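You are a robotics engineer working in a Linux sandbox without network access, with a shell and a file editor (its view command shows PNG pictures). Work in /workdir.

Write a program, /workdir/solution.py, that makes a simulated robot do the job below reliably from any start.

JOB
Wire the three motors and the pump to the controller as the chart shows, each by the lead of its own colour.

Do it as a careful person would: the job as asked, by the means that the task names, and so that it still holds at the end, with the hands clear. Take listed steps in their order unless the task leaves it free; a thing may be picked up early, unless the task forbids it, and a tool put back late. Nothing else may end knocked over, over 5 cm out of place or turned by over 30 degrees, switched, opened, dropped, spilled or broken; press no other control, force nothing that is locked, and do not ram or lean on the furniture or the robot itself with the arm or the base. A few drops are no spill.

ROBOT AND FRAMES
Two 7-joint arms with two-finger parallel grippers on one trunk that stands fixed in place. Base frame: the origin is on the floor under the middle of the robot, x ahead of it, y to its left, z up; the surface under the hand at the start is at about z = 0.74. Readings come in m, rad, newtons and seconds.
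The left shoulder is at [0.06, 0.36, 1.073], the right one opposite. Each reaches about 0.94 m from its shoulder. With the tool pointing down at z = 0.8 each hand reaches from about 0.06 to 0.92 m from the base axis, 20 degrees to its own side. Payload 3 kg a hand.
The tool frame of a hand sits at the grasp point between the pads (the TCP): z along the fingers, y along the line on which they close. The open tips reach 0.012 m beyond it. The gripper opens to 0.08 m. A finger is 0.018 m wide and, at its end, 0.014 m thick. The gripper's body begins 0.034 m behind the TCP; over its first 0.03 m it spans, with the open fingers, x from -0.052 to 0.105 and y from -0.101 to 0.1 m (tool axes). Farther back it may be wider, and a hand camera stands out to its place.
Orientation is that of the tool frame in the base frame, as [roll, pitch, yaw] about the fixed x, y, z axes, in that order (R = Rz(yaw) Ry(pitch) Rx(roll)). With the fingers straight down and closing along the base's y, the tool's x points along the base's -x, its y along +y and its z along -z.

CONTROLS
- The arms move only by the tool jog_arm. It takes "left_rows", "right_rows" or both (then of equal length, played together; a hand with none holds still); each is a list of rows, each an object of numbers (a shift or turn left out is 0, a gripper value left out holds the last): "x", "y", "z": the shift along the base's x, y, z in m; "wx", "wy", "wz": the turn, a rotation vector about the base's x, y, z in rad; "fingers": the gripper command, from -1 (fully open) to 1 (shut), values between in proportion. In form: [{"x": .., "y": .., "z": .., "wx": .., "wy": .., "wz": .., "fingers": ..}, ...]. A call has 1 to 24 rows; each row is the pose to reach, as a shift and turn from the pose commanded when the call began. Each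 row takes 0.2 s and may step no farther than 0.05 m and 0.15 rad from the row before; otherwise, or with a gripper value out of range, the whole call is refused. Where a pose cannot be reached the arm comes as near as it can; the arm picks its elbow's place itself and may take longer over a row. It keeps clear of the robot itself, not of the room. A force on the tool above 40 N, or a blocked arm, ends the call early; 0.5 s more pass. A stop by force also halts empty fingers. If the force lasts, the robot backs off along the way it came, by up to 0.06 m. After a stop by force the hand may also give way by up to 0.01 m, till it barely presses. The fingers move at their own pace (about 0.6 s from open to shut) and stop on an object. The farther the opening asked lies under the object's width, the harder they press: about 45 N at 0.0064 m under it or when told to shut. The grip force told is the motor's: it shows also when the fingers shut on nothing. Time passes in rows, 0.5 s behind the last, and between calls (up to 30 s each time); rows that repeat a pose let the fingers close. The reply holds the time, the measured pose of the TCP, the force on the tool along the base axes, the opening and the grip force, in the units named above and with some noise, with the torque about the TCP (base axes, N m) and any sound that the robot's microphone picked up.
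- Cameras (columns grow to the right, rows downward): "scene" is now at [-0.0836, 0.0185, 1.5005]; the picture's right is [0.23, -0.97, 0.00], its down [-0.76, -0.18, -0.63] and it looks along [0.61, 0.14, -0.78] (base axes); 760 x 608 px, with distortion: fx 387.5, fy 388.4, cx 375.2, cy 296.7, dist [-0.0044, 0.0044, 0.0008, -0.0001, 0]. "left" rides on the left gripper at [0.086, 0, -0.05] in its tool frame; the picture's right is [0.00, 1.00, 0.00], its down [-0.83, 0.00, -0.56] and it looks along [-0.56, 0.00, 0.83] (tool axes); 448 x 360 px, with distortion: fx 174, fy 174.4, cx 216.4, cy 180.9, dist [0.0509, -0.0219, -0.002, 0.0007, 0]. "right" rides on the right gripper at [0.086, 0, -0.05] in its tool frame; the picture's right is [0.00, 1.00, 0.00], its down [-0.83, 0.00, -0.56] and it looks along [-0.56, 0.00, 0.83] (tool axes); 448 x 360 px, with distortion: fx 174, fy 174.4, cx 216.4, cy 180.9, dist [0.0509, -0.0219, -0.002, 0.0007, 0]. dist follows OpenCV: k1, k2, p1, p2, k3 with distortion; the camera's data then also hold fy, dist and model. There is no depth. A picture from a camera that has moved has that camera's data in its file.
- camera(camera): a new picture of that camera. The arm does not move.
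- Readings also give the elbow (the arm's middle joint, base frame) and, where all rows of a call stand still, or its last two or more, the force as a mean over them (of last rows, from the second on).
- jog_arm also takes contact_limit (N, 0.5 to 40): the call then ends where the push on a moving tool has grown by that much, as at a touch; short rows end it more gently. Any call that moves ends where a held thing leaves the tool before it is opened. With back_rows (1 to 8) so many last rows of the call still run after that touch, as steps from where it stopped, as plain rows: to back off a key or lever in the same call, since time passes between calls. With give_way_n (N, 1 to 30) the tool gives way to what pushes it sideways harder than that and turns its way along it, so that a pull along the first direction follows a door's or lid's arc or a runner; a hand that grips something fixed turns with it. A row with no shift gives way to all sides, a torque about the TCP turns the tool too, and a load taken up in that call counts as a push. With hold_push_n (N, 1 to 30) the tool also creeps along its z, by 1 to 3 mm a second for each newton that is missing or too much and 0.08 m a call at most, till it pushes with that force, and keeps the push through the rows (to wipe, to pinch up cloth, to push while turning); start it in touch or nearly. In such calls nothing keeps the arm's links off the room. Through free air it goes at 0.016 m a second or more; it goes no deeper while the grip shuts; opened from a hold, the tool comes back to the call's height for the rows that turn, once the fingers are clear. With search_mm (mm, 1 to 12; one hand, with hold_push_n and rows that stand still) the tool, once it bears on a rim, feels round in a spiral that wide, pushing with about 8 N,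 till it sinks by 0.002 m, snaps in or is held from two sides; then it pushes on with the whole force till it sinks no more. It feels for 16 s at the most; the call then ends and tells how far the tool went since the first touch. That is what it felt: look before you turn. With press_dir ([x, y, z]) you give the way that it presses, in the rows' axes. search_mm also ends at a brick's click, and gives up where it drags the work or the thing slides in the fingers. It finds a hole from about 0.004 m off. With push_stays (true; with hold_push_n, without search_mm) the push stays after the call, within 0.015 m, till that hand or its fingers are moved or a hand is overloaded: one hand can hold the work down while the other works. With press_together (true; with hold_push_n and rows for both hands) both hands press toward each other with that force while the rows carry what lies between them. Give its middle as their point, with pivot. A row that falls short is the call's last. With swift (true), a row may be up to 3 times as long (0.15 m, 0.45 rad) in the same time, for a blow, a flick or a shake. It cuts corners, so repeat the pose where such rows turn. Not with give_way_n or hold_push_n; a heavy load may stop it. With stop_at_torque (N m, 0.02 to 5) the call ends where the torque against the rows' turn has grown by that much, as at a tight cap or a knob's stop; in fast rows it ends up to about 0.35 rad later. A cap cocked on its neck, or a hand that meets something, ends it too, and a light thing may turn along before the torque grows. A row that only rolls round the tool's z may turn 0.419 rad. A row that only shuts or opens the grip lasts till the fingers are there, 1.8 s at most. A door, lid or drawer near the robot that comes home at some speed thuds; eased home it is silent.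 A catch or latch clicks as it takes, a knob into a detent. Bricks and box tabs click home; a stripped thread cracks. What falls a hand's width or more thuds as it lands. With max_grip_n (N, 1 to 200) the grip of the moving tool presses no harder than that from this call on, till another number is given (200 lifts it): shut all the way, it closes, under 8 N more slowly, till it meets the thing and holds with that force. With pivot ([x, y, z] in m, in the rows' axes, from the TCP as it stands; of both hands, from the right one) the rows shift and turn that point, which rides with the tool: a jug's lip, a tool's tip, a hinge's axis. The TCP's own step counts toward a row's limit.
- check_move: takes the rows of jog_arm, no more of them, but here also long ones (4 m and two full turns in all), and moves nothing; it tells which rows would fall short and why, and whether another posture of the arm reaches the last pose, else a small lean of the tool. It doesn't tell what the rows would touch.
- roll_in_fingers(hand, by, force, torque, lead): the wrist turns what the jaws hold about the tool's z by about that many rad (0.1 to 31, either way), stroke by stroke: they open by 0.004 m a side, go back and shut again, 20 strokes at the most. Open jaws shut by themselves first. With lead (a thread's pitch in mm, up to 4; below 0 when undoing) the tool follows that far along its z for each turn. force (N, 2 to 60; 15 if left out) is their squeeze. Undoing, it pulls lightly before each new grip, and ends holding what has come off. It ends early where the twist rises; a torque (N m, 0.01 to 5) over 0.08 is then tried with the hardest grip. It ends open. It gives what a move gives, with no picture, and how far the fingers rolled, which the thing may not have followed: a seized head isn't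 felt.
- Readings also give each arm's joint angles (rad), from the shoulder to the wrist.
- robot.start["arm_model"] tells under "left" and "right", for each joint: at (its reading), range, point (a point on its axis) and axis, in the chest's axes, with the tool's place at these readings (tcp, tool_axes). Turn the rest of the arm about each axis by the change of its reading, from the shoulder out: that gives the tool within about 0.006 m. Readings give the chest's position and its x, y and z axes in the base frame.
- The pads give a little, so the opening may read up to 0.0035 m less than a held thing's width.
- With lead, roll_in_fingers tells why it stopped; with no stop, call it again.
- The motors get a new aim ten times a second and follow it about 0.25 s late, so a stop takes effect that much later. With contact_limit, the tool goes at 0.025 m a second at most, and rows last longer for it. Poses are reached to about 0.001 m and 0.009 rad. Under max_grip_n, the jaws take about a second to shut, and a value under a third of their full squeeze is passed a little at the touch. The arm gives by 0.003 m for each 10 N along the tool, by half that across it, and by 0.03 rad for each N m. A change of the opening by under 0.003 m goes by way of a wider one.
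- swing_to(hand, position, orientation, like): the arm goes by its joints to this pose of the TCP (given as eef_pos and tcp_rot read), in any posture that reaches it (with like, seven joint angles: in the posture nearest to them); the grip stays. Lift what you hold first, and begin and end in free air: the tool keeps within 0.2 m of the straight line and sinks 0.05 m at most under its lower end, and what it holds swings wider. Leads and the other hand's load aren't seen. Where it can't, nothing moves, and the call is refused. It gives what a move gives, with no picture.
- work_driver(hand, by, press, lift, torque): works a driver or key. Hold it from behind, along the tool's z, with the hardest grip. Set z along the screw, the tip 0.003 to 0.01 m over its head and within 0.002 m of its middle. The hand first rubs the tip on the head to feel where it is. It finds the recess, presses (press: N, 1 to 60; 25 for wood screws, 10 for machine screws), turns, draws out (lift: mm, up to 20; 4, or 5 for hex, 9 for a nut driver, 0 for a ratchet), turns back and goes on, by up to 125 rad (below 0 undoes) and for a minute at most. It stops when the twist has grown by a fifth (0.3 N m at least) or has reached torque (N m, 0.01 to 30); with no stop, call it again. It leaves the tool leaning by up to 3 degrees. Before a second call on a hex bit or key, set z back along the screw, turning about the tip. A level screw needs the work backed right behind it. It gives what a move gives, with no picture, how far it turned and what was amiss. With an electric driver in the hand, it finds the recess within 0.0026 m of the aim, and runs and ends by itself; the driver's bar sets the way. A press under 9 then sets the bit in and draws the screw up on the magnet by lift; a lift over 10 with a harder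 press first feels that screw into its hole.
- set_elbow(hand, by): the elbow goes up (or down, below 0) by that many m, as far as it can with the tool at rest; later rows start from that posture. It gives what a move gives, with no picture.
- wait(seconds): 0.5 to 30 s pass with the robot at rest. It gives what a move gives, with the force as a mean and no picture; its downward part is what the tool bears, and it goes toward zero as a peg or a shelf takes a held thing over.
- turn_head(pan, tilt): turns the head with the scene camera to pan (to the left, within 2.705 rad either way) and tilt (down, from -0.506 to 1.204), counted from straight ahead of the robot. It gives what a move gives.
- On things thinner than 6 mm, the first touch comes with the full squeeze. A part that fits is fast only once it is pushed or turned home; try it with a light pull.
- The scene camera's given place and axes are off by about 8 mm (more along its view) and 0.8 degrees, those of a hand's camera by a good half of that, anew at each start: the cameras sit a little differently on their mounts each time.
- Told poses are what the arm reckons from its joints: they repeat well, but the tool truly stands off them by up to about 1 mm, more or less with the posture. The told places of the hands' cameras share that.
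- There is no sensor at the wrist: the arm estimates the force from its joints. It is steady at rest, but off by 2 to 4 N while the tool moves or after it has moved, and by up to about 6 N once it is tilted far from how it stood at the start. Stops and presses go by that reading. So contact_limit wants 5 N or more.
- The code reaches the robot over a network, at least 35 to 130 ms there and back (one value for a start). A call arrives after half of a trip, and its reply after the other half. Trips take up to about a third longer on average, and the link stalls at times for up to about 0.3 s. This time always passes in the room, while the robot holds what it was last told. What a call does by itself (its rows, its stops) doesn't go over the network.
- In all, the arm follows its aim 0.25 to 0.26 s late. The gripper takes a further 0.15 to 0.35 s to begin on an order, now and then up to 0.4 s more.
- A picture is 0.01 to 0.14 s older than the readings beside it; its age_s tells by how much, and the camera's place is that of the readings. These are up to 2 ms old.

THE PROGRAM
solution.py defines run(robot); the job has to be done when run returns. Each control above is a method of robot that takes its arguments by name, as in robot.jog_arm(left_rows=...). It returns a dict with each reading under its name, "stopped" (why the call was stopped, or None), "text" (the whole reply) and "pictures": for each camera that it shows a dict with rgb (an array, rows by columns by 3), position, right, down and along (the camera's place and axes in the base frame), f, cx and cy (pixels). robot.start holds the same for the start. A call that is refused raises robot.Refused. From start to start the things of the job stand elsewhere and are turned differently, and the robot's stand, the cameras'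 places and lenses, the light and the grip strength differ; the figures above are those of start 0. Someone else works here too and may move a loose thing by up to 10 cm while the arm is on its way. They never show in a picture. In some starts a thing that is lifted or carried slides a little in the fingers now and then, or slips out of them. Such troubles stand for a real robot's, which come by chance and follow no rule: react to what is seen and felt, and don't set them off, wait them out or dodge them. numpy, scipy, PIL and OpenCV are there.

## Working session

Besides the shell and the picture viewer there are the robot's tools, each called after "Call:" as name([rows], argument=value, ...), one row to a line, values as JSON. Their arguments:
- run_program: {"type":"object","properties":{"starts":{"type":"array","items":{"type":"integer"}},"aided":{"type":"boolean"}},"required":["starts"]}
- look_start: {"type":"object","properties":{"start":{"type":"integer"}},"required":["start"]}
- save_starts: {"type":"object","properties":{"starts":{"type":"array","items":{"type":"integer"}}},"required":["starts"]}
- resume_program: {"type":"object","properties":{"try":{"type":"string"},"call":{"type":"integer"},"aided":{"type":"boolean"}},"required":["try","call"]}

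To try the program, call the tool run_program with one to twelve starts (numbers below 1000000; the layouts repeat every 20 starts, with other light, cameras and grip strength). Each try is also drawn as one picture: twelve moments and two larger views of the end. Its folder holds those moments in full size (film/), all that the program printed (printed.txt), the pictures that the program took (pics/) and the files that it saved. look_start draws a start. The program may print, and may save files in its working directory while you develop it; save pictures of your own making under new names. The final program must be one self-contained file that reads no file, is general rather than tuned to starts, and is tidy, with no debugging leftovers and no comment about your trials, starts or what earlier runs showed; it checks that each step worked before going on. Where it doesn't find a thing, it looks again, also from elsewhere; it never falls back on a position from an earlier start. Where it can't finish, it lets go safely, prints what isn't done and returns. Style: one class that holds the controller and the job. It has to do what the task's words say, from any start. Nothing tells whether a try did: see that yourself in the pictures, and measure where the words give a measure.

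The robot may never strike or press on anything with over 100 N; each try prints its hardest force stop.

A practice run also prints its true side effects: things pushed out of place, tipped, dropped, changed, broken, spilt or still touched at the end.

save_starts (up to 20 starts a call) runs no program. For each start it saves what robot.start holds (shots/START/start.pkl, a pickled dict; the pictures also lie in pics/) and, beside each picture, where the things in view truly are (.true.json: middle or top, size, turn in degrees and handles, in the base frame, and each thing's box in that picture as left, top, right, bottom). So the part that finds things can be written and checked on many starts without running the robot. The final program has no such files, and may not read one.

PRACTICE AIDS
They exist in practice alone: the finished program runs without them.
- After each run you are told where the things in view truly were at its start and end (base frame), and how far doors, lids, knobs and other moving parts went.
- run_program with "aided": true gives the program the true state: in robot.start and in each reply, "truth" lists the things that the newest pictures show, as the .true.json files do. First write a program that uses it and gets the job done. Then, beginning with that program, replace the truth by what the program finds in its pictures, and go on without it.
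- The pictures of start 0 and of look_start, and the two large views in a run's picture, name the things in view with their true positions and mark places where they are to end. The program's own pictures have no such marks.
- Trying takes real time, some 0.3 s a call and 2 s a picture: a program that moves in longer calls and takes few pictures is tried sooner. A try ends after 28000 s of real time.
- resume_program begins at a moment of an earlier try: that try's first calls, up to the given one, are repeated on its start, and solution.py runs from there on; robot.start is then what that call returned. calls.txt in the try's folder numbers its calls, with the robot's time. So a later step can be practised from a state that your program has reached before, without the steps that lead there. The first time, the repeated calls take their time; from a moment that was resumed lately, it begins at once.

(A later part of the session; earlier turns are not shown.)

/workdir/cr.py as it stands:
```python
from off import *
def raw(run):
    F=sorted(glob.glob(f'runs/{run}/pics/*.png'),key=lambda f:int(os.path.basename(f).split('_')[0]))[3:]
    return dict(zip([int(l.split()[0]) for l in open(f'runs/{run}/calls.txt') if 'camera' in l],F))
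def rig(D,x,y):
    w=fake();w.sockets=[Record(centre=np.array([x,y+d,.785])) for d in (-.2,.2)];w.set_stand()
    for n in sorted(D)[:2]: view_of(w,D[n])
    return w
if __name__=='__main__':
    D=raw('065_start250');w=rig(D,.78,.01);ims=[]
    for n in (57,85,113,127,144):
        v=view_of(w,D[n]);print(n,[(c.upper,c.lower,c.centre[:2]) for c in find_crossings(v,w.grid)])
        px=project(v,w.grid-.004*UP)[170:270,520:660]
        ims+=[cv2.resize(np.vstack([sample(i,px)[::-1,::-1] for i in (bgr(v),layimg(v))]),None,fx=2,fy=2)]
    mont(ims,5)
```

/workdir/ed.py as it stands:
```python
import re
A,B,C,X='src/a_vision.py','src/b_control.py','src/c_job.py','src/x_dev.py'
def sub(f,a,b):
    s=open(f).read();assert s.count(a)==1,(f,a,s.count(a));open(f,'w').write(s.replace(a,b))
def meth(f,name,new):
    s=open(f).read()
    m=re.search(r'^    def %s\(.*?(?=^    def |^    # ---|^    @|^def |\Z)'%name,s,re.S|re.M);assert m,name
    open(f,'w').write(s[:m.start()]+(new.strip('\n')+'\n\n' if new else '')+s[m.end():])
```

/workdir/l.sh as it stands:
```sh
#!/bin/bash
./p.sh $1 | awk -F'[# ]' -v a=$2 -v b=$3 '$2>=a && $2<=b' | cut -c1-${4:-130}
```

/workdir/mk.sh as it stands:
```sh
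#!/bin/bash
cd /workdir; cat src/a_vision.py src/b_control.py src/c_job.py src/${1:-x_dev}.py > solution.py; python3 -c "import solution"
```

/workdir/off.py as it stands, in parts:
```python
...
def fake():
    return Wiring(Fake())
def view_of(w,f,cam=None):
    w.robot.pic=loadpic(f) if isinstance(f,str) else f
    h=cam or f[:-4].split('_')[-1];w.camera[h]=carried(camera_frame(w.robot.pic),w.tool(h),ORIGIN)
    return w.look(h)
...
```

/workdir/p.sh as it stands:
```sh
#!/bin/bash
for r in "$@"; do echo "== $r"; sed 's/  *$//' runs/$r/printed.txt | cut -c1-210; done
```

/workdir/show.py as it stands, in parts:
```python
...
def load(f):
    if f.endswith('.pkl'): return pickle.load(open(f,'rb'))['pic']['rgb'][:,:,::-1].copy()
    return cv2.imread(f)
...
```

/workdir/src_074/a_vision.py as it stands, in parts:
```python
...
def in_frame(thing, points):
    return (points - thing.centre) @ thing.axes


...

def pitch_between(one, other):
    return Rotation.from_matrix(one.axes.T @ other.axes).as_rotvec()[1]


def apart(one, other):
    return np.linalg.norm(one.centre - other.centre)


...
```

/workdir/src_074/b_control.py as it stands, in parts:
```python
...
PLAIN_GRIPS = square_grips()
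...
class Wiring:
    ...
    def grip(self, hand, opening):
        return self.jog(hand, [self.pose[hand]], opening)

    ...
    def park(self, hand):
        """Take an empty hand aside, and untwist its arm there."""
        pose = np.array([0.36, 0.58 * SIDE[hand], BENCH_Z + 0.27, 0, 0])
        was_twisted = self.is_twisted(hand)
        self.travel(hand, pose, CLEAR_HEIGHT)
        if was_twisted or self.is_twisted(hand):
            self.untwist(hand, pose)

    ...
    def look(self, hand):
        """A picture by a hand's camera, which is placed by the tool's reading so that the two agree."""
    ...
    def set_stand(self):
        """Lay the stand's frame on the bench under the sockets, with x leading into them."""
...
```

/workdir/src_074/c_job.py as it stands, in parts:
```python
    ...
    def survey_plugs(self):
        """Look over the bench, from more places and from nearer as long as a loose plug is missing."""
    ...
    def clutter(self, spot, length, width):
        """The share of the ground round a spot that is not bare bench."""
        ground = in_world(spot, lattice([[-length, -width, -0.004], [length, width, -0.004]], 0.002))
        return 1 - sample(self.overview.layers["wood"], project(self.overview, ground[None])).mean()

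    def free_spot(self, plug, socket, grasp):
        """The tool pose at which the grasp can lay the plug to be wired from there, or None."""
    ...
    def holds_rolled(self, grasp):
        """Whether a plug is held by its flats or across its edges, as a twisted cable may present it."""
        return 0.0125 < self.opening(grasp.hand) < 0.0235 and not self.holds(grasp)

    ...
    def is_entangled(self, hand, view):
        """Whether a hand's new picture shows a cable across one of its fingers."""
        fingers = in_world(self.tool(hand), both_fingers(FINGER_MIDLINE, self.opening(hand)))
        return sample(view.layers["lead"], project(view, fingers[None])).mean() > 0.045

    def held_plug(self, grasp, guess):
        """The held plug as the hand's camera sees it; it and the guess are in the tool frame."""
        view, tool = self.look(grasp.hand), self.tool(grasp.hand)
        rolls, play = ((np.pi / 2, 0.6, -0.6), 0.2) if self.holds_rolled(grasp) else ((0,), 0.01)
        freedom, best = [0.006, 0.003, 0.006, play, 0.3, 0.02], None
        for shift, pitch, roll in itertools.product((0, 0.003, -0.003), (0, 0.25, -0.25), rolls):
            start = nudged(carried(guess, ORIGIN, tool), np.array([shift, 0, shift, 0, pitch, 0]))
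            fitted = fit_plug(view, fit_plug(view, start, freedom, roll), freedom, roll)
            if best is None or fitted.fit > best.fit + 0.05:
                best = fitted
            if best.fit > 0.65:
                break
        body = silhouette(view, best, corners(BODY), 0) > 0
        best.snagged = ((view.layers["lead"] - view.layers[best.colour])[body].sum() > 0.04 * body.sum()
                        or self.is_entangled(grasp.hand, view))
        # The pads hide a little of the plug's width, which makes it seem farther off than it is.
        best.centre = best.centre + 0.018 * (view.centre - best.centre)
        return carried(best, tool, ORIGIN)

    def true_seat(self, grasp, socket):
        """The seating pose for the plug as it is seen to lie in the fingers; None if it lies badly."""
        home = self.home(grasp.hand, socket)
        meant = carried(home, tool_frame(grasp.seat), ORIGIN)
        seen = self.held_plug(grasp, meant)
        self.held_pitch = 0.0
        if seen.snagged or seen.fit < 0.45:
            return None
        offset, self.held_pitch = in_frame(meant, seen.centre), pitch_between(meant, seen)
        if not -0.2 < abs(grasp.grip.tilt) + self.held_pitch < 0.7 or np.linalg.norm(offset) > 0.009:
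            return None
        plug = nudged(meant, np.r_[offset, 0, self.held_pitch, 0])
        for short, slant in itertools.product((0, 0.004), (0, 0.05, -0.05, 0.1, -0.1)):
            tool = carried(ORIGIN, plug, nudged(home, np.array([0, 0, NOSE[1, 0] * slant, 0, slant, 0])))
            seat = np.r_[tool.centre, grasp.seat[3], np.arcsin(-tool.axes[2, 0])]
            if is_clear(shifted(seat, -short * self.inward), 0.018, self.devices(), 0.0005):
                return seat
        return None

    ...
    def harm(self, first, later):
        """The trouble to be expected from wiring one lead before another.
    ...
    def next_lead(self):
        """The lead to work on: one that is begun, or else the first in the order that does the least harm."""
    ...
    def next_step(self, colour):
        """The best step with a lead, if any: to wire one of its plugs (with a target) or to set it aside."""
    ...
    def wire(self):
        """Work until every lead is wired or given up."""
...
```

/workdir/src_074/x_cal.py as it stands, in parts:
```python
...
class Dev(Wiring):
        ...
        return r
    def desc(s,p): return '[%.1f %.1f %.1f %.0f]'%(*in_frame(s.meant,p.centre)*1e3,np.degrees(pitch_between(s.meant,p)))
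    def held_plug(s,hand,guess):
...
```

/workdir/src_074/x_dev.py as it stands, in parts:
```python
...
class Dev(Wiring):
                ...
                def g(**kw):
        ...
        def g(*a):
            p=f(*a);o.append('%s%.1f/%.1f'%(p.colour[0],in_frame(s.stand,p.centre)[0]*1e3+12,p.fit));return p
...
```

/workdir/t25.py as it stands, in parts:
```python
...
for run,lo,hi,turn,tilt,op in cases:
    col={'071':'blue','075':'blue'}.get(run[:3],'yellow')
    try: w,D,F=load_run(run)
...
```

View /workdir/v/z.png

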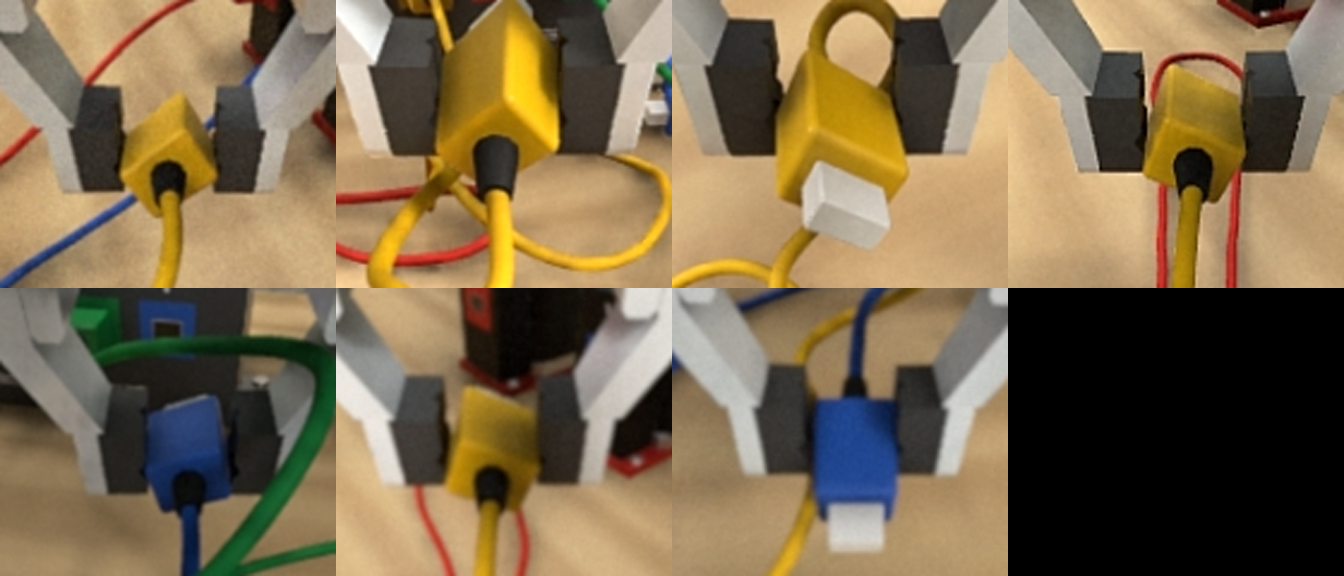

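```bash
cd /workdir && grep -n "pitch_between" src/*.py | cut -c1-140; python3 - <<'E'
from ed import *
sub(A,'''def pitch_between(one, other):
    return Rotation.from_matrix(one.axes.T @ other.axes).as_rotvec()[1]
''','''def turn_between(one, other):
    """The rotation vector that turns one thing's axes into another's, in the axes of the first."""
    return Rotation.from_matrix(one.axes.T @ other.axes).as_rotvec()
''')
sub(C,'pitch_between(meant, seen)','turn_between(meant, seen)[1]')
sub(X,'np.degrees(pitch_between(s.meant,p))','np.degrees(turn_between(s.meant,p)[1])')
sub(C,'''        """The held plug as the hand's camera sees it; it and the guess are in the tool frame."""
        view, tool = self.look(grasp.hand), self.tool(grasp.hand)
        rolls, play = ((np.pi / 2, 0.6, -0.6), 0.2) if self.holds_rolled(grasp) else ((0,), 0.01)
''','''        """The held plug as the hand's camera sees it; it and the guess are in the tool frame.

        It is snagged if another cable lies across it, or if it sits flat while something keeps the fingers apart.
        """
        view, tool, rolled = self.look(grasp.hand), self.tool(grasp.hand), self.holds_rolled(grasp)
        rolls, play = ((np.pi / 2, 0.6, -0.6), 0.2) if rolled else ((0,), 0.01)
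''')
sub(C,'''freedom, roll), freedom, roll)
            if best is None''','''freedom, roll), freedom, roll)
            fitted.roll = roll + turn_between(start, fitted)[0]
            if best is None''')
sub(C,'''                        or self.is_entangled(grasp.hand, view))''','''                        or (rolled and abs(best.roll) < 0.2) or self.is_entangled(grasp.hand, view))''')
E
cat > t26.py <<'E'
from cr import *
run='075_start439';D=raw(run);d=pickle.load(open(f'runs/{run}/data.pkl','rb'));w=fake();w.mount=d['mount'];w.balance=d['balance'];w.sockets=d['sockets'];w.set_stand();w.active='left'
for k in w.sockets: k.filled=k.pushed=k.colour in('red','yellow')
rel=lambda p:np.round(in_frame(w.stand,p[:3])[:2]*[-1e3,1e3])
v=view_of(w,D[202]);w.look_from=lambda *a:v;w.survey_plugs()
print([(p.colour,rel(p.centre),round(np.degrees(p.yaw))) for p in w.plugs],w.next_lead(),{p:round(w.harm(*p),2) for p in itertools.permutations(('blue','green'))})
s=w.next_step('blue');g=s.grasp;print(rel(s.plug.centre),bool(s.target),g.hand,g.cost,g.grip.turn)
bg=w.best_grasp;R=[]
def f(spot,*a,**k):
    r=bg(spot,*a,**k)
    if r: R.append((rel(spot.centre),round(np.degrees(spot.yaw)),round(spot.cost,3),round(w.clutter(spot,.024,.03),3),round(r.cost,2)))
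w.best_grasp=f;t=time.time();w.free_spot(s.plug,s.socket,g);print(time.time()-t,len(R))
for r in R[:25]: print(r)
E
python3 t26.py
```

```text
src/a_vision.py:110:def pitch_between(one, other):
src/c_job.py:350:        offset, self.held_pitch = in_frame(meant, seen.centre), pitch_between(meant, seen)
src/x_cal.py:62:    def desc(s,p): return '[%.1f %.1f %.1f %.0f]'%(*in_frame(s.meant,p.centre)*1e3,np.degrees(pitch_between(s.meant,p)))
src/x_dev.py:74:    def desc(s,p): return '[%.1f %.1f %.1f %.0f]'%(*in_frame(s.meant,p.centre)*1e3,np.degrees(pitch_between(s.meant,p)))
src/x_ex2.py:65:    def desc(s,p): return '[%.1f %.1f %.1f %.0f]'%(*in_frame(s.meant,p.centre)*1e3,np.degrees(pitch_between(s.meant,p)))
src/x_exp.py:62:    def desc(s,p): return '[%.1f %.1f %.1f %.0f]'%(*in_frame(s.meant,p.centre)*1e3,np.degrees(pitch_between(s.meant,p)))
src/x_res.py:74:    def desc(s,p): return '[%.1f %.1f %.1f %.0f]'%(*in_frame(s.meant,p.centre)*1e3,np.degrees(pitch_between(s.meant,p)))
[('green', array([200.,  -5.]), 64), ('green', array([240.,  10.]), 72), ('blue', array([110., -70.]), 118), ('blue', array([ 71., -50.]), 118)] blue {('blue', 'green'): np.float64(1.17), ('green', 'blue'): np.float64(1.92)}
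[110. -70.] False left 2.0 1.5707963267948966
1.2882647514343262 212
(array([162., -65.]), 127, np.float64(0.059), np.float32(0.001), np.float32(0.8))
(array([ 203., -153.]), 147, np.float64(0.063), np.float32(0.0), np.float32(0.8))
(array([ 190., -153.]), 145, np.float64(0.068), np.float32(0.0), np.float32(0.8))
(array([162., -80.]), 129, np.float64(0.071), np.float32(0.024), np.float32(1.03))
(array([162., -50.]), 125, np.float64(0.072), np.float32(0.0), np.float32(0.8))
(array([176., -65.]), 129, np.float64(0.074), np.float32(0.0), np.float32(0.8))
(array([ 176., -153.]), 143, np.float64(0.074), np.float32(0.0), np.float32(0.8))
(array([ 203., -168.]), 150, np.float64(0.075), np.float32(0.0), np.float32(0.8))
(array([ 217., -168.]), 151, np.float64(0.077), np.float32(0.0), np.float32(0.8))
(array([ 203., -138.]), 144, np.float64(0.077), np.float32(0.011), np.float32(0.94))
(array([ 216., -182.]), 152, np.float64(0.08), np.float32(0.0), np.float32(0.8))
(array([ 216., -153.]), 148, np.float64(0.081), np.float32(0.001), np.float32(0.8))
(array([ 162., -153.]), 141, np.float64(0.081), np.float32(0.0), np.float64(0.81))
(array([ 190., -168.]), 148, np.float64(0.082), np.float32(0.0), np.float32(0.8))
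(array([ 190., -138.]), 142, np.float64(0.082), np.float32(0.027), np.float32(1.59))
(array([149., -94.]), 129, np.float64(0.087), np.float32(0.063), np.float64(8.31))
(array([ 203., -182.]), 152, np.float64(0.087), np.float32(0.0), np.float32(0.8))
(array([ 149., -153.]), 139, np.float64(0.088), np.float32(0.0), np.float64(1.0))
(array([ 176., -168.]), 146, np.float64(0.089), np.float32(0.0), np.float64(0.82))
(array([149., -80.]), 127, np.float64(0.089), np.float32(0.057), np.float32(1.49))
(array([ 216., -197.]), 152, np.float64(0.091), np.float32(0.0), np.float32(0.8))
(array([ 176., -138.]), 140, np.float64(0.094), np.float32(0.034), np.float32(1.78))
(array([149., -50.]), 123, np.float64(0.094), np.float32(0.036), np.float32(0.8))
(array([ 230., -211.]), 152, np.float64(0.094), np.float32(0.0), np.float32(0.8))
(array([176., -80.]), 131, np.float64(0.095), np.float32(0.032), np.float32(2.95))
```

```bash
cd /workdir && python3 res.py 075_start439 01001101 left <<'E'
robot.start['right_joint angles']=[0.2, -0.3, 0.1, 2.4, 0.0, 1.0, 0.4];robot.start['left_joint angles']=[0.2, -0.2, 0.1, 2.5, 0.0, 0.9, 0.3]
w.current='blue';w.wire();w.park(w.active)
E
```

```text
(no output)
```

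Call:
resume_program(try="075_start439", call=223)

```text
start 439: the program ran to its end; ended at 918 s after 251 calls; force stops 0; side effects: none; picture: runs/076_start439/film.png
truly, at the start (base frame, m): red lead middle [0.522, 0.223, 0.742]; red plug middle [0.454, 0.097, 0.747], turned 160.0 degrees; red plug middle [0.496, 0.082, 0.747], turned 160.0 degrees; blue lead middle [0.624, -0.187, 0.742]; blue plug middle [0.57, -0.061, 0.747], turned 27.0 degrees; blue plug middle [0.609, -0.041, 0.747], turned 27.0 degrees; yellow lead middle [0.661, 0.158, 0.769]; yellow plug middle [0.586, 0.044, 0.747], turned 160.0 degrees; yellow plug middle [0.628, 0.029, 0.747], turned 160.0 degrees; green lead middle [0.415, -0.124, 0.742]; green plug middle [0.439, 0.017, 0.747], turned -19.0 degrees; green plug middle [0.481, 0.003, 0.747], turned -19.0 degrees
truly, at the end (base frame, m): red lead middle [0.546, 0.161, 0.761]; red plug middle [0.668, 0.029, 0.785], turned -91.0 degrees; red plug middle [0.668, 0.3, 0.785], turned -90.0 degrees; blue lead middle [0.544, 0.083, 0.756]; blue plug middle [0.668, 0.19, 0.784], turned -90.0 degrees; blue plug middle [0.667, -0.044, 0.785], turned -90.0 degrees; yellow lead middle [0.548, -0.052, 0.756]; yellow plug middle [0.668, -0.17, 0.785], turned -90.0 degrees; yellow plug middle [0.668, 0.064, 0.785], turned 90.0 degrees; green lead middle [0.546, -0.144, 0.761]; green plug middle [0.668, -0.008, 0.785], turned -90.0 degrees; green plug middle [0.668, -0.28, 0.785], turned -90.0 degrees
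```

```bash
cd /workdir && ./l.sh 076_start439 0 300 150; cat runs/075_start439/printed.txt; sed -n '572,600p' runs/075_start439/calls.txt | wc -l
```

```text
== 076_start439
#4 S b(71,-50)122 b(177,-122)-178 g(240,10)72 g(200,-5)64
#15  grasp b L t180 ti-0.30 fl5 c3.2 (171,-123) 17.1
#17   UNSOUND f0.83[9.9 0.0 2.8 -14] (171,-123,74)
#17  lay (157,-67)
#25 S b(172,-58)144 b(71,-46)136 g(200,-5)64 g(240,10)72
#32  grasp b L t180 ti-0.45 c1.6 (167,-63) 17.1
#34  layout (190,-134)
#45   push [0.9 0.1 -2.7] f0.81[-1.5 0.2 -2.4 4] q 0.7 -1.8
#52    ~ SWING [-1.2 -0.6  0.6  2.7  0.4  1.  -0.9] [-0.2 -0.5 -0.5  2.7 -0.3  0.9 -0.4]
#55 S b(182,-132)-72 g(239,10)72 g(200,-4)58
#63  grasp b L t0 ti0.05 fl5 c1.8 (182,-128) 17.5
#72   push [2.4 -0.5 -0.4] f0.88[2.3 -0.0 -0.6 1] q 0.0 -0.1
#80 S g(239,9)76 g(199,-5)64
#89  grasp g R t0 ti0.05 fl5 op28 c2.9 (201,-9) 17.5
#96   push [0.2 1.2 0.3] f0.83[0.6 -0.0 0.7 -1] q -0.3 0.4
#103 S g(240,9)80
#111  grasp g R t0 ti0.18 c0.0 (240,4) 17.5
#122   push [-0.0 1.1 1.0] f0.69[-0.0 -0.1 1.3 -0] q 0.1 -0.3
#138 I g1.38 y1.16 b1.50 g1.50 r1.20 y1.27 b1.45 r1.39 latched 8
#153 G b2.8/0.4 r0.7/0.3 b0.6/0.4 g1.1/0.6 r1.1/0.6 y1.3/0.6 g-1.1/0.6 y-0.2/0.6 PROUD r
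#162  grasp r L t0 ti0.18 c0.0 (19,290) 17.1
#163    ~ it sank and bears again, or is held from two sides; the comm  (19,291,55)
#179 I g1.43 y1.12 b1.65 g1.54 r1.23 y1.27 b1.40 r1.37 latched 8
#195    ~ SWING [-2.7  0.9  2.1  2.6 -0.8  1.2  0. ] [-0.2 -0.5 -0.5  2.7 -0.3  0.9 -0.4]
#199 G b2.9/0.4 r0.1/0.2 b0.5/0.4 g1.0/0.6 r0.8/0.6 y1.1/0.6 g-1.0/0.7 y-0.1/0.6 PROUD r
#206  grasp r L t0 ti0.18 c0.0 (19,290) 17.5
#223 I g1.40 y1.15 b1.52 g1.54 r1.23 y1.24 b1.41 r1.32 latched 8
#237 G b2.7/0.4 r-2.0/0.2 b0.8/0.4 g1.4/0.5 r1.3/0.6 y1.5/0.6 g-1.0/0.7 y-0.2/0.6 PROUD r
#244  grasp r L t0 ti0.18 c0.0 (19,290) 17.1
#251 end
Not done: a green socket has no plug in it.
Not done: a green socket has no plug in it.
29
```

```bash
cd /workdir && python3 - <<'E'
s=open('t25.py').read()
s=s[:s.index('    out=[]')]+'''    w.look=lambda h:v;w.tool=lambda h:tool;w.opening=lambda h:op/1e3
    p=w.held_plug(Record(hand=h,grip=PLAIN_GRIPS[0]),guess);print(run,n,'fit %.2f roll %.2f'%(p.fit,p.roll),p.snagged)
'''
s=s.replace("cases=[","cases=[('072_start340',252,256,0,.18,13.4),('072_start348',227,231,0,.05,13.4),('072_start359',116,120,0,.18,13.5),").replace(".get(run[:3],'yellow')",".get(run[:3],'red' if '340' in run else 'yellow')")
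exec(s)
E
./mk.sh x_dev
```

```text
072_start340 256 fit 0.71 roll 1.56 False
072_start348 229 fit 0.71 roll 1.60 False
072_start359 118 fit 0.76 roll 1.56 False
057_start179 64 fit 0.66 roll -0.63 False
062_start115 61 fit 0.53 roll -0.70 False
062_start115 78 fit 0.80 roll -0.55 False
063_start215 181 fit 0.74 roll 0.41 False
071_start331 383 fit 0.77 roll -0.26 True
072_start375 175 fit 0.68 roll 0.39 False
075_start439 239 fit 0.71 roll 0.13 True
```

Call:
run_program(starts=[459,479,499,448,468,440,455,450,451,454,447,519])

```text
start 459: the program ran to its end; ended at 625 s after 346 calls; force stops 0; side effects: none; picture: runs/077_start459/film.png
truly, at the start (base frame, m): red lead middle [0.522, 0.223, 0.742]; red plug middle [0.454, 0.097, 0.747], turned 160.0 degrees; red plug middle [0.496, 0.082, 0.747], turned 160.0 degrees; blue lead middle [0.624, -0.187, 0.742]; blue plug middle [0.57, -0.061, 0.747], turned 27.0 degrees; blue plug middle [0.609, -0.041, 0.747], turned 27.0 degrees; yellow lead middle [0.661, 0.158, 0.769]; yellow plug middle [0.586, 0.044, 0.747], turned 160.0 degrees; yellow plug middle [0.628, 0.029, 0.747], turned 160.0 degrees; green lead middle [0.415, -0.124, 0.742]; green plug middle [0.439, 0.017, 0.747], turned -19.0 degrees; green plug middle [0.481, 0.003, 0.747], turned -19.0 degrees
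truly, at the end (base frame, m): red lead middle [0.546, 0.162, 0.761]; red plug middle [0.668, 0.028, 0.785], turned -90.0 degrees; red plug middle [0.668, 0.3, 0.785], turned -89.0 degrees; blue lead middle [0.543, 0.087, 0.757]; blue plug middle [0.668, 0.19, 0.785], turned -90.0 degrees; blue plug middle [0.668, -0.044, 0.785], turned -90.0 degrees; yellow lead middle [0.543, -0.058, 0.756]; yellow plug middle [0.668, -0.17, 0.785], turned -90.0 degrees; yellow plug middle [0.667, 0.063, 0.785], turned 94.0 degrees; green lead middle [0.545, -0.144, 0.762]; green plug middle [0.668, -0.008, 0.785], turned -90.0 degrees; green plug middle [0.668, -0.28, 0.785], turned -90.0 degrees

start 479: the program ran to its end; ended at 707 s after 384 calls; force stops 0; side effects: none; picture: runs/077_start479/film.png
truly, at the start (base frame, m): red lead middle [0.522, 0.223, 0.742]; red plug middle [0.454, 0.097, 0.747], turned 160.0 degrees; red plug middle [0.496, 0.082, 0.747], turned 160.0 degrees; blue lead middle [0.624, -0.187, 0.742]; blue plug middle [0.57, -0.061, 0.747], turned 27.0 degrees; blue plug middle [0.609, -0.041, 0.747], turned 27.0 degrees; yellow lead middle [0.661, 0.158, 0.769]; yellow plug middle [0.586, 0.044, 0.747], turned 160.0 degrees; yellow plug middle [0.628, 0.029, 0.747], turned 160.0 degrees; green lead middle [0.415, -0.124, 0.742]; green plug middle [0.439, 0.017, 0.747], turned -19.0 degrees; green plug middle [0.481, 0.003, 0.747], turned -19.0 degrees
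truly, at the end (base frame, m): red lead middle [0.545, 0.162, 0.761]; red plug middle [0.667, 0.029, 0.785], turned -91.0 degrees; red plug middle [0.668, 0.3, 0.785], turned -89.0 degrees; blue lead middle [0.542, 0.084, 0.756]; blue plug middle [0.668, 0.19, 0.785], turned -90.0 degrees; blue plug middle [0.667, -0.045, 0.784], turned -88.0 degrees; yellow lead middle [0.545, -0.055, 0.758]; yellow plug middle [0.668, -0.17, 0.785], turned -90.0 degrees; yellow plug middle [0.668, 0.064, 0.785], turned 91.0 degrees; green lead middle [0.546, -0.146, 0.764]; green plug middle [0.668, -0.008, 0.786], turned -90.0 degrees; green plug middle [0.668, -0.28, 0.786], turned -91.0 degrees

start 499: the program ran to its end; ended at 2554 s after 1493 calls; force stops 0; side effects: none; picture: runs/077_start499/film.png
truly, at the start (base frame, m): red lead middle [0.522, 0.223, 0.742]; red plug middle [0.454, 0.097, 0.747], turned 160.0 degrees; red plug middle [0.496, 0.082, 0.747], turned 160.0 degrees; blue lead middle [0.624, -0.187, 0.742]; blue plug middle [0.57, -0.061, 0.747], turned 27.0 degrees; blue plug middle [0.609, -0.041, 0.747], turned 27.0 degrees; yellow lead middle [0.661, 0.158, 0.769]; yellow plug middle [0.586, 0.044, 0.747], turned 160.0 degrees; yellow plug middle [0.628, 0.029, 0.747], turned 160.0 degrees; green lead middle [0.415, -0.124, 0.742]; green plug middle [0.439, 0.017, 0.747], turned -19.0 degrees; green plug middle [0.481, 0.003, 0.747], turned -19.0 degrees
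truly, at the end (base frame, m): red lead middle [0.546, 0.165, 0.759]; red plug middle [0.667, 0.029, 0.785], turned -93.0 degrees; red plug middle [0.668, 0.3, 0.785], turned -89.0 degrees; blue lead middle [0.543, 0.085, 0.76]; blue plug middle [0.667, 0.19, 0.784], turned -89.0 degrees; blue plug middle [0.667, -0.044, 0.784], turned -89.0 degrees; yellow lead middle [0.542, -0.046, 0.759]; yellow plug middle [0.668, -0.17, 0.785], turned -90.0 degrees; yellow plug middle [0.668, 0.064, 0.784], turned -90.0 degrees; green lead middle [0.584, -0.354, 0.6]; green plug middle [0.668, -0.28, 0.786], turned -89.0 degrees

start 448: the program ran to its end; ended at 767 s after 409 calls; force stops 1, the hardest at 40 N; side effects: none; picture: runs/077_start448/film.png
truly, at the start (base frame, m): red lead middle [0.493, 0.288, 0.743]; red plug middle [0.406, 0.175, 0.747], turned 151.0 degrees; red plug middle [0.445, 0.153, 0.747], turned 151.0 degrees; blue lead middle [0.528, -0.069, 0.742]; blue plug middle [0.557, 0.071, 0.747], turned -20.0 degrees; blue plug middle [0.598, 0.055, 0.747], turned -21.0 degrees; yellow lead middle [0.562, 0.362, 0.743]; yellow plug middle [0.557, 0.22, 0.747], turned -177.0 degrees; yellow plug middle [0.6, 0.223, 0.747], turned -173.0 degrees; green lead middle [0.436, -0.159, 0.742]; green plug middle [0.432, -0.016, 0.747], turned -7.0 degrees; green plug middle [0.476, -0.021, 0.747], turned -7.0 degrees; wiring chart middle [0.938, 0.227, 0.873], turned -109.0 degrees
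truly, at the end (base frame, m): red lead middle [0.57, 0.266, 0.759]; red plug middle [0.618, 0.128, 0.786], turned 90.0 degrees; red plug middle [0.618, 0.4, 0.785], turned -90.0 degrees; blue lead middle [0.491, 0.174, 0.758]; blue plug middle [0.618, 0.29, 0.785], turned -90.0 degrees; blue plug middle [0.618, 0.056, 0.785], turned -90.0 degrees; yellow lead middle [0.491, 0.046, 0.756]; yellow plug middle [0.618, -0.07, 0.785], turned -90.0 degrees; yellow plug middle [0.617, 0.164, 0.784], turned -88.0 degrees; green lead middle [0.497, -0.044, 0.758]; green plug middle [0.617, 0.093, 0.785], turned -94.0 degrees; green plug middle [0.618, -0.18, 0.785], turned -90.0 degrees

start 468: the program ran to its end; ended at 753 s after 392 calls; force stops 0; side effects: none; picture: runs/077_start468/film.png
truly, at the start (base frame, m): red lead middle [0.493, 0.288, 0.743]; red plug middle [0.406, 0.175, 0.747], turned 151.0 degrees; red plug middle [0.445, 0.153, 0.747], turned 151.0 degrees; blue lead middle [0.528, -0.069, 0.742]; blue plug middle [0.557, 0.071, 0.747], turned -20.0 degrees; blue plug middle [0.598, 0.055, 0.747], turned -21.0 degrees; yellow lead middle [0.562, 0.362, 0.743]; yellow plug middle [0.557, 0.22, 0.747], turned -177.0 degrees; yellow plug middle [0.6, 0.223, 0.747], turned -173.0 degrees; green lead middle [0.436, -0.159, 0.742]; green plug middle [0.432, -0.016, 0.747], turned -7.0 degrees; green plug middle [0.476, -0.021, 0.747], turned -7.0 degrees
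truly, at the end (base frame, m): red lead middle [0.569, 0.272, 0.761]; red plug middle [0.618, 0.128, 0.785], turned 90.0 degrees; red plug middle [0.617, 0.4, 0.786], turned -90.0 degrees; blue lead middle [0.49, 0.175, 0.759]; blue plug middle [0.618, 0.29, 0.785], turned -90.0 degrees; blue plug middle [0.618, 0.056, 0.785], turned -90.0 degrees; yellow lead middle [0.493, 0.039, 0.76]; yellow plug middle [0.618, -0.07, 0.785], turned -90.0 degrees; yellow plug middle [0.617, 0.164, 0.784], turned 90.0 degrees; green lead middle [0.497, -0.046, 0.759]; green plug middle [0.617, 0.093, 0.786], turned -93.0 degrees; green plug middle [0.618, -0.18, 0.785], turned -91.0 degrees

start 440: the program ran to its end; ended at 697 s after 380 calls; force stops 0; side effects: none; picture: runs/077_start440/film.png
truly, at the start (base frame, m): red lead middle [0.493, 0.387, 0.743]; red plug middle [0.436, 0.263, 0.747], turned 170.0 degrees; red plug middle [0.464, 0.244, 0.748], turned 154.0 degrees; blue lead middle [0.591, -0.154, 0.742]; blue plug middle [0.543, -0.019, 0.747], turned 11.0 degrees; blue plug middle [0.587, -0.011, 0.747], turned 11.0 degrees; yellow lead middle [0.548, 0.271, 0.743]; yellow plug middle [0.61, 0.141, 0.747], turned -148.0 degrees; yellow plug middle [0.645, 0.168, 0.747], turned -145.0 degrees; green lead middle [0.41, 0.005, 0.741]; green plug middle [0.465, 0.137, 0.747], turned -32.0 degrees; green plug middle [0.503, 0.114, 0.747], turned -32.0 degrees
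truly, at the end (base frame, m): red lead middle [0.599, 0.253, 0.76]; red plug middle [0.667, 0.128, 0.784], turned -90.0 degrees; red plug middle [0.668, 0.4, 0.785], turned -89.0 degrees; blue lead middle [0.541, 0.176, 0.757]; blue plug middle [0.668, 0.29, 0.785], turned -90.0 degrees; blue plug middle [0.668, 0.056, 0.785], turned -90.0 degrees; yellow lead middle [0.541, 0.049, 0.755]; yellow plug middle [0.668, -0.07, 0.785], turned -90.0 degrees; yellow plug middle [0.667, 0.165, 0.785], turned -92.0 degrees; green lead middle [0.546, -0.039, 0.758]; green plug middle [0.667, 0.093, 0.785], turned -93.0 degrees; green plug middle [0.668, -0.18, 0.785], turned -91.0 degrees

start 455: the program ran to its end; ended at 975 s after 530 calls; force stops 0; side effects: none; picture: runs/077_start455/film.png
truly, at the start (base frame, m): red lead middle [0.5, 0.264, 0.743]; red plug middle [0.472, 0.129, 0.747], turned -173.0 degrees; red plug middle [0.519, 0.118, 0.747], turned 178.0 degrees; blue lead middle [0.566, -0.084, 0.742]; blue plug middle [0.596, 0.057, 0.747], turned -15.0 degrees; blue plug middle [0.635, 0.038, 0.747], turned -18.0 degrees; yellow lead middle [0.466, 0.324, 0.744]; yellow plug middle [0.537, 0.205, 0.749], turned -139.0 degrees; yellow plug middle [0.574, 0.223, 0.747], turned -144.0 degrees; green lead middle [0.501, -0.153, 0.743]; green plug middle [0.491, -0.01, 0.747], turned 1.0 degrees; green plug middle [0.513, -0.013, 0.747], turned 2.0 degrees
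truly, at the end (base frame, m): red lead middle [0.632, 0.254, 0.756]; red plug middle [0.668, 0.128, 0.786], turned 90.0 degrees; red plug middle [0.668, 0.4, 0.785], turned -90.0 degrees; blue lead middle [0.542, 0.171, 0.757]; blue plug middle [0.668, 0.29, 0.785], turned -90.0 degrees; blue plug middle [0.668, 0.056, 0.786], turned -90.0 degrees; yellow lead middle [0.54, 0.048, 0.757]; yellow plug middle [0.668, -0.07, 0.785], turned -90.0 degrees; yellow plug middle [0.667, 0.164, 0.785], turned -88.0 degrees; green lead middle [0.546, -0.039, 0.757]; green plug middle [0.667, 0.093, 0.785], turned -92.0 degrees; green plug middle [0.667, -0.179, 0.785], turned -95.0 degrees

start 450: the program ran to its end; ended at 722 s after 392 calls; force stops 0; side effects: none; picture: runs/077_start450/film.png
truly, at the start (base frame, m): red lead middle [0.64, 0.197, 0.743]; red plug middle [0.555, 0.077, 0.747], turned 151.0 degrees; red plug middle [0.597, 0.065, 0.747], turned 155.0 degrees; blue lead middle [0.741, -0.228, 0.742]; blue plug middle [0.684, -0.107, 0.747], turned 32.0 degrees; blue plug middle [0.721, -0.083, 0.747], turned 32.0 degrees; yellow lead middle [0.698, 0.137, 0.743]; yellow plug middle [0.662, 0.0, 0.747], turned 173.0 degrees; yellow plug middle [0.705, -0.007, 0.747], turned 173.0 degrees; green lead middle [0.601, -0.214, 0.742]; green plug middle [0.581, -0.073, 0.747], turned -1.0 degrees; green plug middle [0.625, -0.073, 0.747], turned -1.0 degrees
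truly, at the end (base frame, m): red lead middle [0.648, 0.151, 0.765]; red plug middle [0.768, 0.3, 0.785], turned 90.0 degrees; red plug middle [0.768, 0.028, 0.785], turned -91.0 degrees; blue lead middle [0.643, 0.088, 0.758]; blue plug middle [0.768, 0.19, 0.785], turned -90.0 degrees; blue plug middle [0.768, -0.044, 0.785], turned -90.0 degrees; yellow lead middle [0.644, -0.047, 0.755]; yellow plug middle [0.768, -0.17, 0.785], turned -90.0 degrees; yellow plug middle [0.767, 0.064, 0.785], turned -91.0 degrees; green lead middle [0.647, -0.141, 0.758]; green plug middle [0.768, -0.008, 0.785], turned -91.0 degrees; green plug middle [0.768, -0.28, 0.785], turned -91.0 degrees

start 451: the program ran to its end; ended at 709 s after 423 calls; force stops 0; side effects: none; picture: runs/077_start451/film.png
truly, at the start (base frame, m): red lead middle [0.368, 0.267, 0.742]; red plug middle [0.36, 0.124, 0.747], turned -174.0 degrees; red plug middle [0.404, 0.129, 0.747], turned -174.0 degrees; blue lead middle [0.419, -0.137, 0.742]; blue plug middle [0.457, 0.001, 0.747], turned -24.0 degrees; blue plug middle [0.497, -0.017, 0.747], turned -24.0 degrees; yellow lead middle [0.432, 0.352, 0.742]; yellow plug middle [0.474, 0.215, 0.747], turned -154.0 degrees; yellow plug middle [0.513, 0.234, 0.747], turned -154.0 degrees; green lead middle [0.471, -0.07, 0.747]; green plug middle [0.451, 0.069, 0.747], turned -4.0 degrees; green plug middle [0.495, 0.065, 0.747], turned -4.0 degrees
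truly, at the end (base frame, m): red lead middle [0.447, 0.263, 0.759]; red plug middle [0.568, 0.128, 0.785], turned -90.0 degrees; red plug middle [0.568, 0.4, 0.785], turned -89.0 degrees; blue lead middle [0.44, 0.166, 0.761]; blue plug middle [0.568, 0.29, 0.785], turned -90.0 degrees; blue plug middle [0.568, 0.056, 0.785], turned -90.0 degrees; yellow lead middle [0.44, 0.049, 0.759]; yellow plug middle [0.568, -0.07, 0.785], turned -90.0 degrees; yellow plug middle [0.568, 0.164, 0.785], turned -90.0 degrees; green lead middle [0.472, -0.079, 0.775]; green plug middle [0.568, 0.092, 0.785], turned 91.0 degrees; green plug middle [0.568, -0.18, 0.785], turned -90.0 degrees

start 454: the program ran to its end; ended at 616 s after 343 calls; force stops 0; side effects: none; picture: runs/077_start454/film.png
truly, at the start (base frame, m): red lead middle [0.543, 0.232, 0.742]; red plug middle [0.532, 0.09, 0.747], turned -175.0 degrees; red plug middle [0.576, 0.093, 0.747], turned -175.0 degrees; blue lead middle [0.656, -0.308, 0.742]; blue plug middle [0.645, -0.165, 0.747], turned -4.0 degrees; blue plug middle [0.689, -0.168, 0.747], turned -4.0 degrees; yellow lead middle [0.618, 0.136, 0.742]; yellow plug middle [0.563, 0.002, 0.747], turned 173.0 degrees; yellow plug middle [0.607, -0.003, 0.747], turned 173.0 degrees; green lead middle [0.515, -0.334, 0.742]; green plug middle [0.514, -0.191, 0.747], turned -9.0 degrees; green plug middle [0.558, -0.197, 0.747], turned -9.0 degrees
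truly, at the end (base frame, m): red lead middle [0.596, 0.114, 0.76]; red plug middle [0.718, -0.022, 0.785], turned -90.0 degrees; red plug middle [0.718, 0.25, 0.785], turned -90.0 degrees; blue lead middle [0.591, 0.026, 0.758]; blue plug middle [0.718, 0.14, 0.785], turned -90.0 degrees; blue plug middle [0.718, -0.094, 0.786], turned -90.0 degrees; yellow lead middle [0.591, -0.094, 0.757]; yellow plug middle [0.718, -0.22, 0.785], turned -90.0 degrees; yellow plug middle [0.718, 0.014, 0.785], turned -89.0 degrees; green lead middle [0.596, -0.192, 0.758]; green plug middle [0.718, -0.058, 0.785], turned -91.0 degrees; green plug middle [0.718, -0.33, 0.785], turned -91.0 degrees

start 447: the program ran to its end; ended at 674 s after 364 calls; force stops 0; side effects: none; picture: runs/077_start447/film.png
truly, at the start (base frame, m): red lead middle [0.563, 0.371, 0.744]; red plug middle [0.482, 0.251, 0.747], turned 155.0 degrees; red plug middle [0.522, 0.236, 0.748], turned 150.0 degrees; blue lead middle [0.533, -0.137, 0.742]; blue plug middle [0.564, 0.006, 0.747], turned -34.0 degrees; blue plug middle [0.601, -0.018, 0.747], turned -34.0 degrees; yellow lead middle [0.529, 0.237, 0.742]; yellow plug middle [0.547, 0.095, 0.747], turned -164.0 degrees; yellow plug middle [0.589, 0.107, 0.747], turned -164.0 degrees; green lead middle [0.443, -0.223, 0.742]; green plug middle [0.468, -0.082, 0.747], turned -19.0 degrees; green plug middle [0.509, -0.096, 0.747], turned -19.0 degrees
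truly, at the end (base frame, m): red lead middle [0.547, 0.211, 0.758]; red plug middle [0.667, 0.078, 0.785], turned -89.0 degrees; red plug middle [0.668, 0.35, 0.785], turned -89.0 degrees; blue lead middle [0.54, 0.117, 0.759]; blue plug middle [0.668, 0.24, 0.785], turned -90.0 degrees; blue plug middle [0.668, 0.006, 0.786], turned -90.0 degrees; yellow lead middle [0.54, 0.003, 0.758]; yellow plug middle [0.668, -0.12, 0.786], turned -91.0 degrees; yellow plug middle [0.668, 0.114, 0.785], turned -90.0 degrees; green lead middle [0.547, -0.094, 0.758]; green plug middle [0.667, 0.042, 0.785], turned -91.0 degrees; green plug middle [0.668, -0.23, 0.785], turned -91.0 degrees

start 519: the program ran to its end; ended at 626 s after 352 calls; force stops 0; side effects: none; picture: runs/077_start519/film.png
truly, at the start (base frame, m): red lead middle [0.522, 0.223, 0.742]; red plug middle [0.454, 0.097, 0.747], turned 160.0 degrees; red plug middle [0.496, 0.082, 0.747], turned 160.0 degrees; blue lead middle [0.624, -0.187, 0.742]; blue plug middle [0.57, -0.061, 0.747], turned 27.0 degrees; blue plug middle [0.609, -0.041, 0.747], turned 27.0 degrees; yellow lead middle [0.661, 0.158, 0.769]; yellow plug middle [0.586, 0.044, 0.747], turned 160.0 degrees; yellow plug middle [0.628, 0.029, 0.747], turned 160.0 degrees; green lead middle [0.415, -0.124, 0.742]; green plug middle [0.439, 0.017, 0.747], turned -19.0 degrees; green plug middle [0.481, 0.003, 0.747], turned -19.0 degrees
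truly, at the end (base frame, m): red lead middle [0.545, 0.162, 0.761]; red plug middle [0.668, 0.029, 0.785], turned -91.0 degrees; red plug middle [0.668, 0.3, 0.785], turned -89.0 degrees; blue lead middle [0.543, 0.086, 0.757]; blue plug middle [0.668, 0.19, 0.785], turned -90.0 degrees; blue plug middle [0.668, -0.044, 0.785], turned -90.0 degrees; yellow lead middle [0.544, -0.058, 0.757]; yellow plug middle [0.668, -0.17, 0.785], turned -90.0 degrees; yellow plug middle [0.668, 0.064, 0.785], turned 90.0 degrees; green lead middle [0.545, -0.145, 0.762]; green plug middle [0.668, -0.008, 0.785], turned -90.0 degrees; green plug middle [0.668, -0.28, 0.785], turned -90.0 degrees
```

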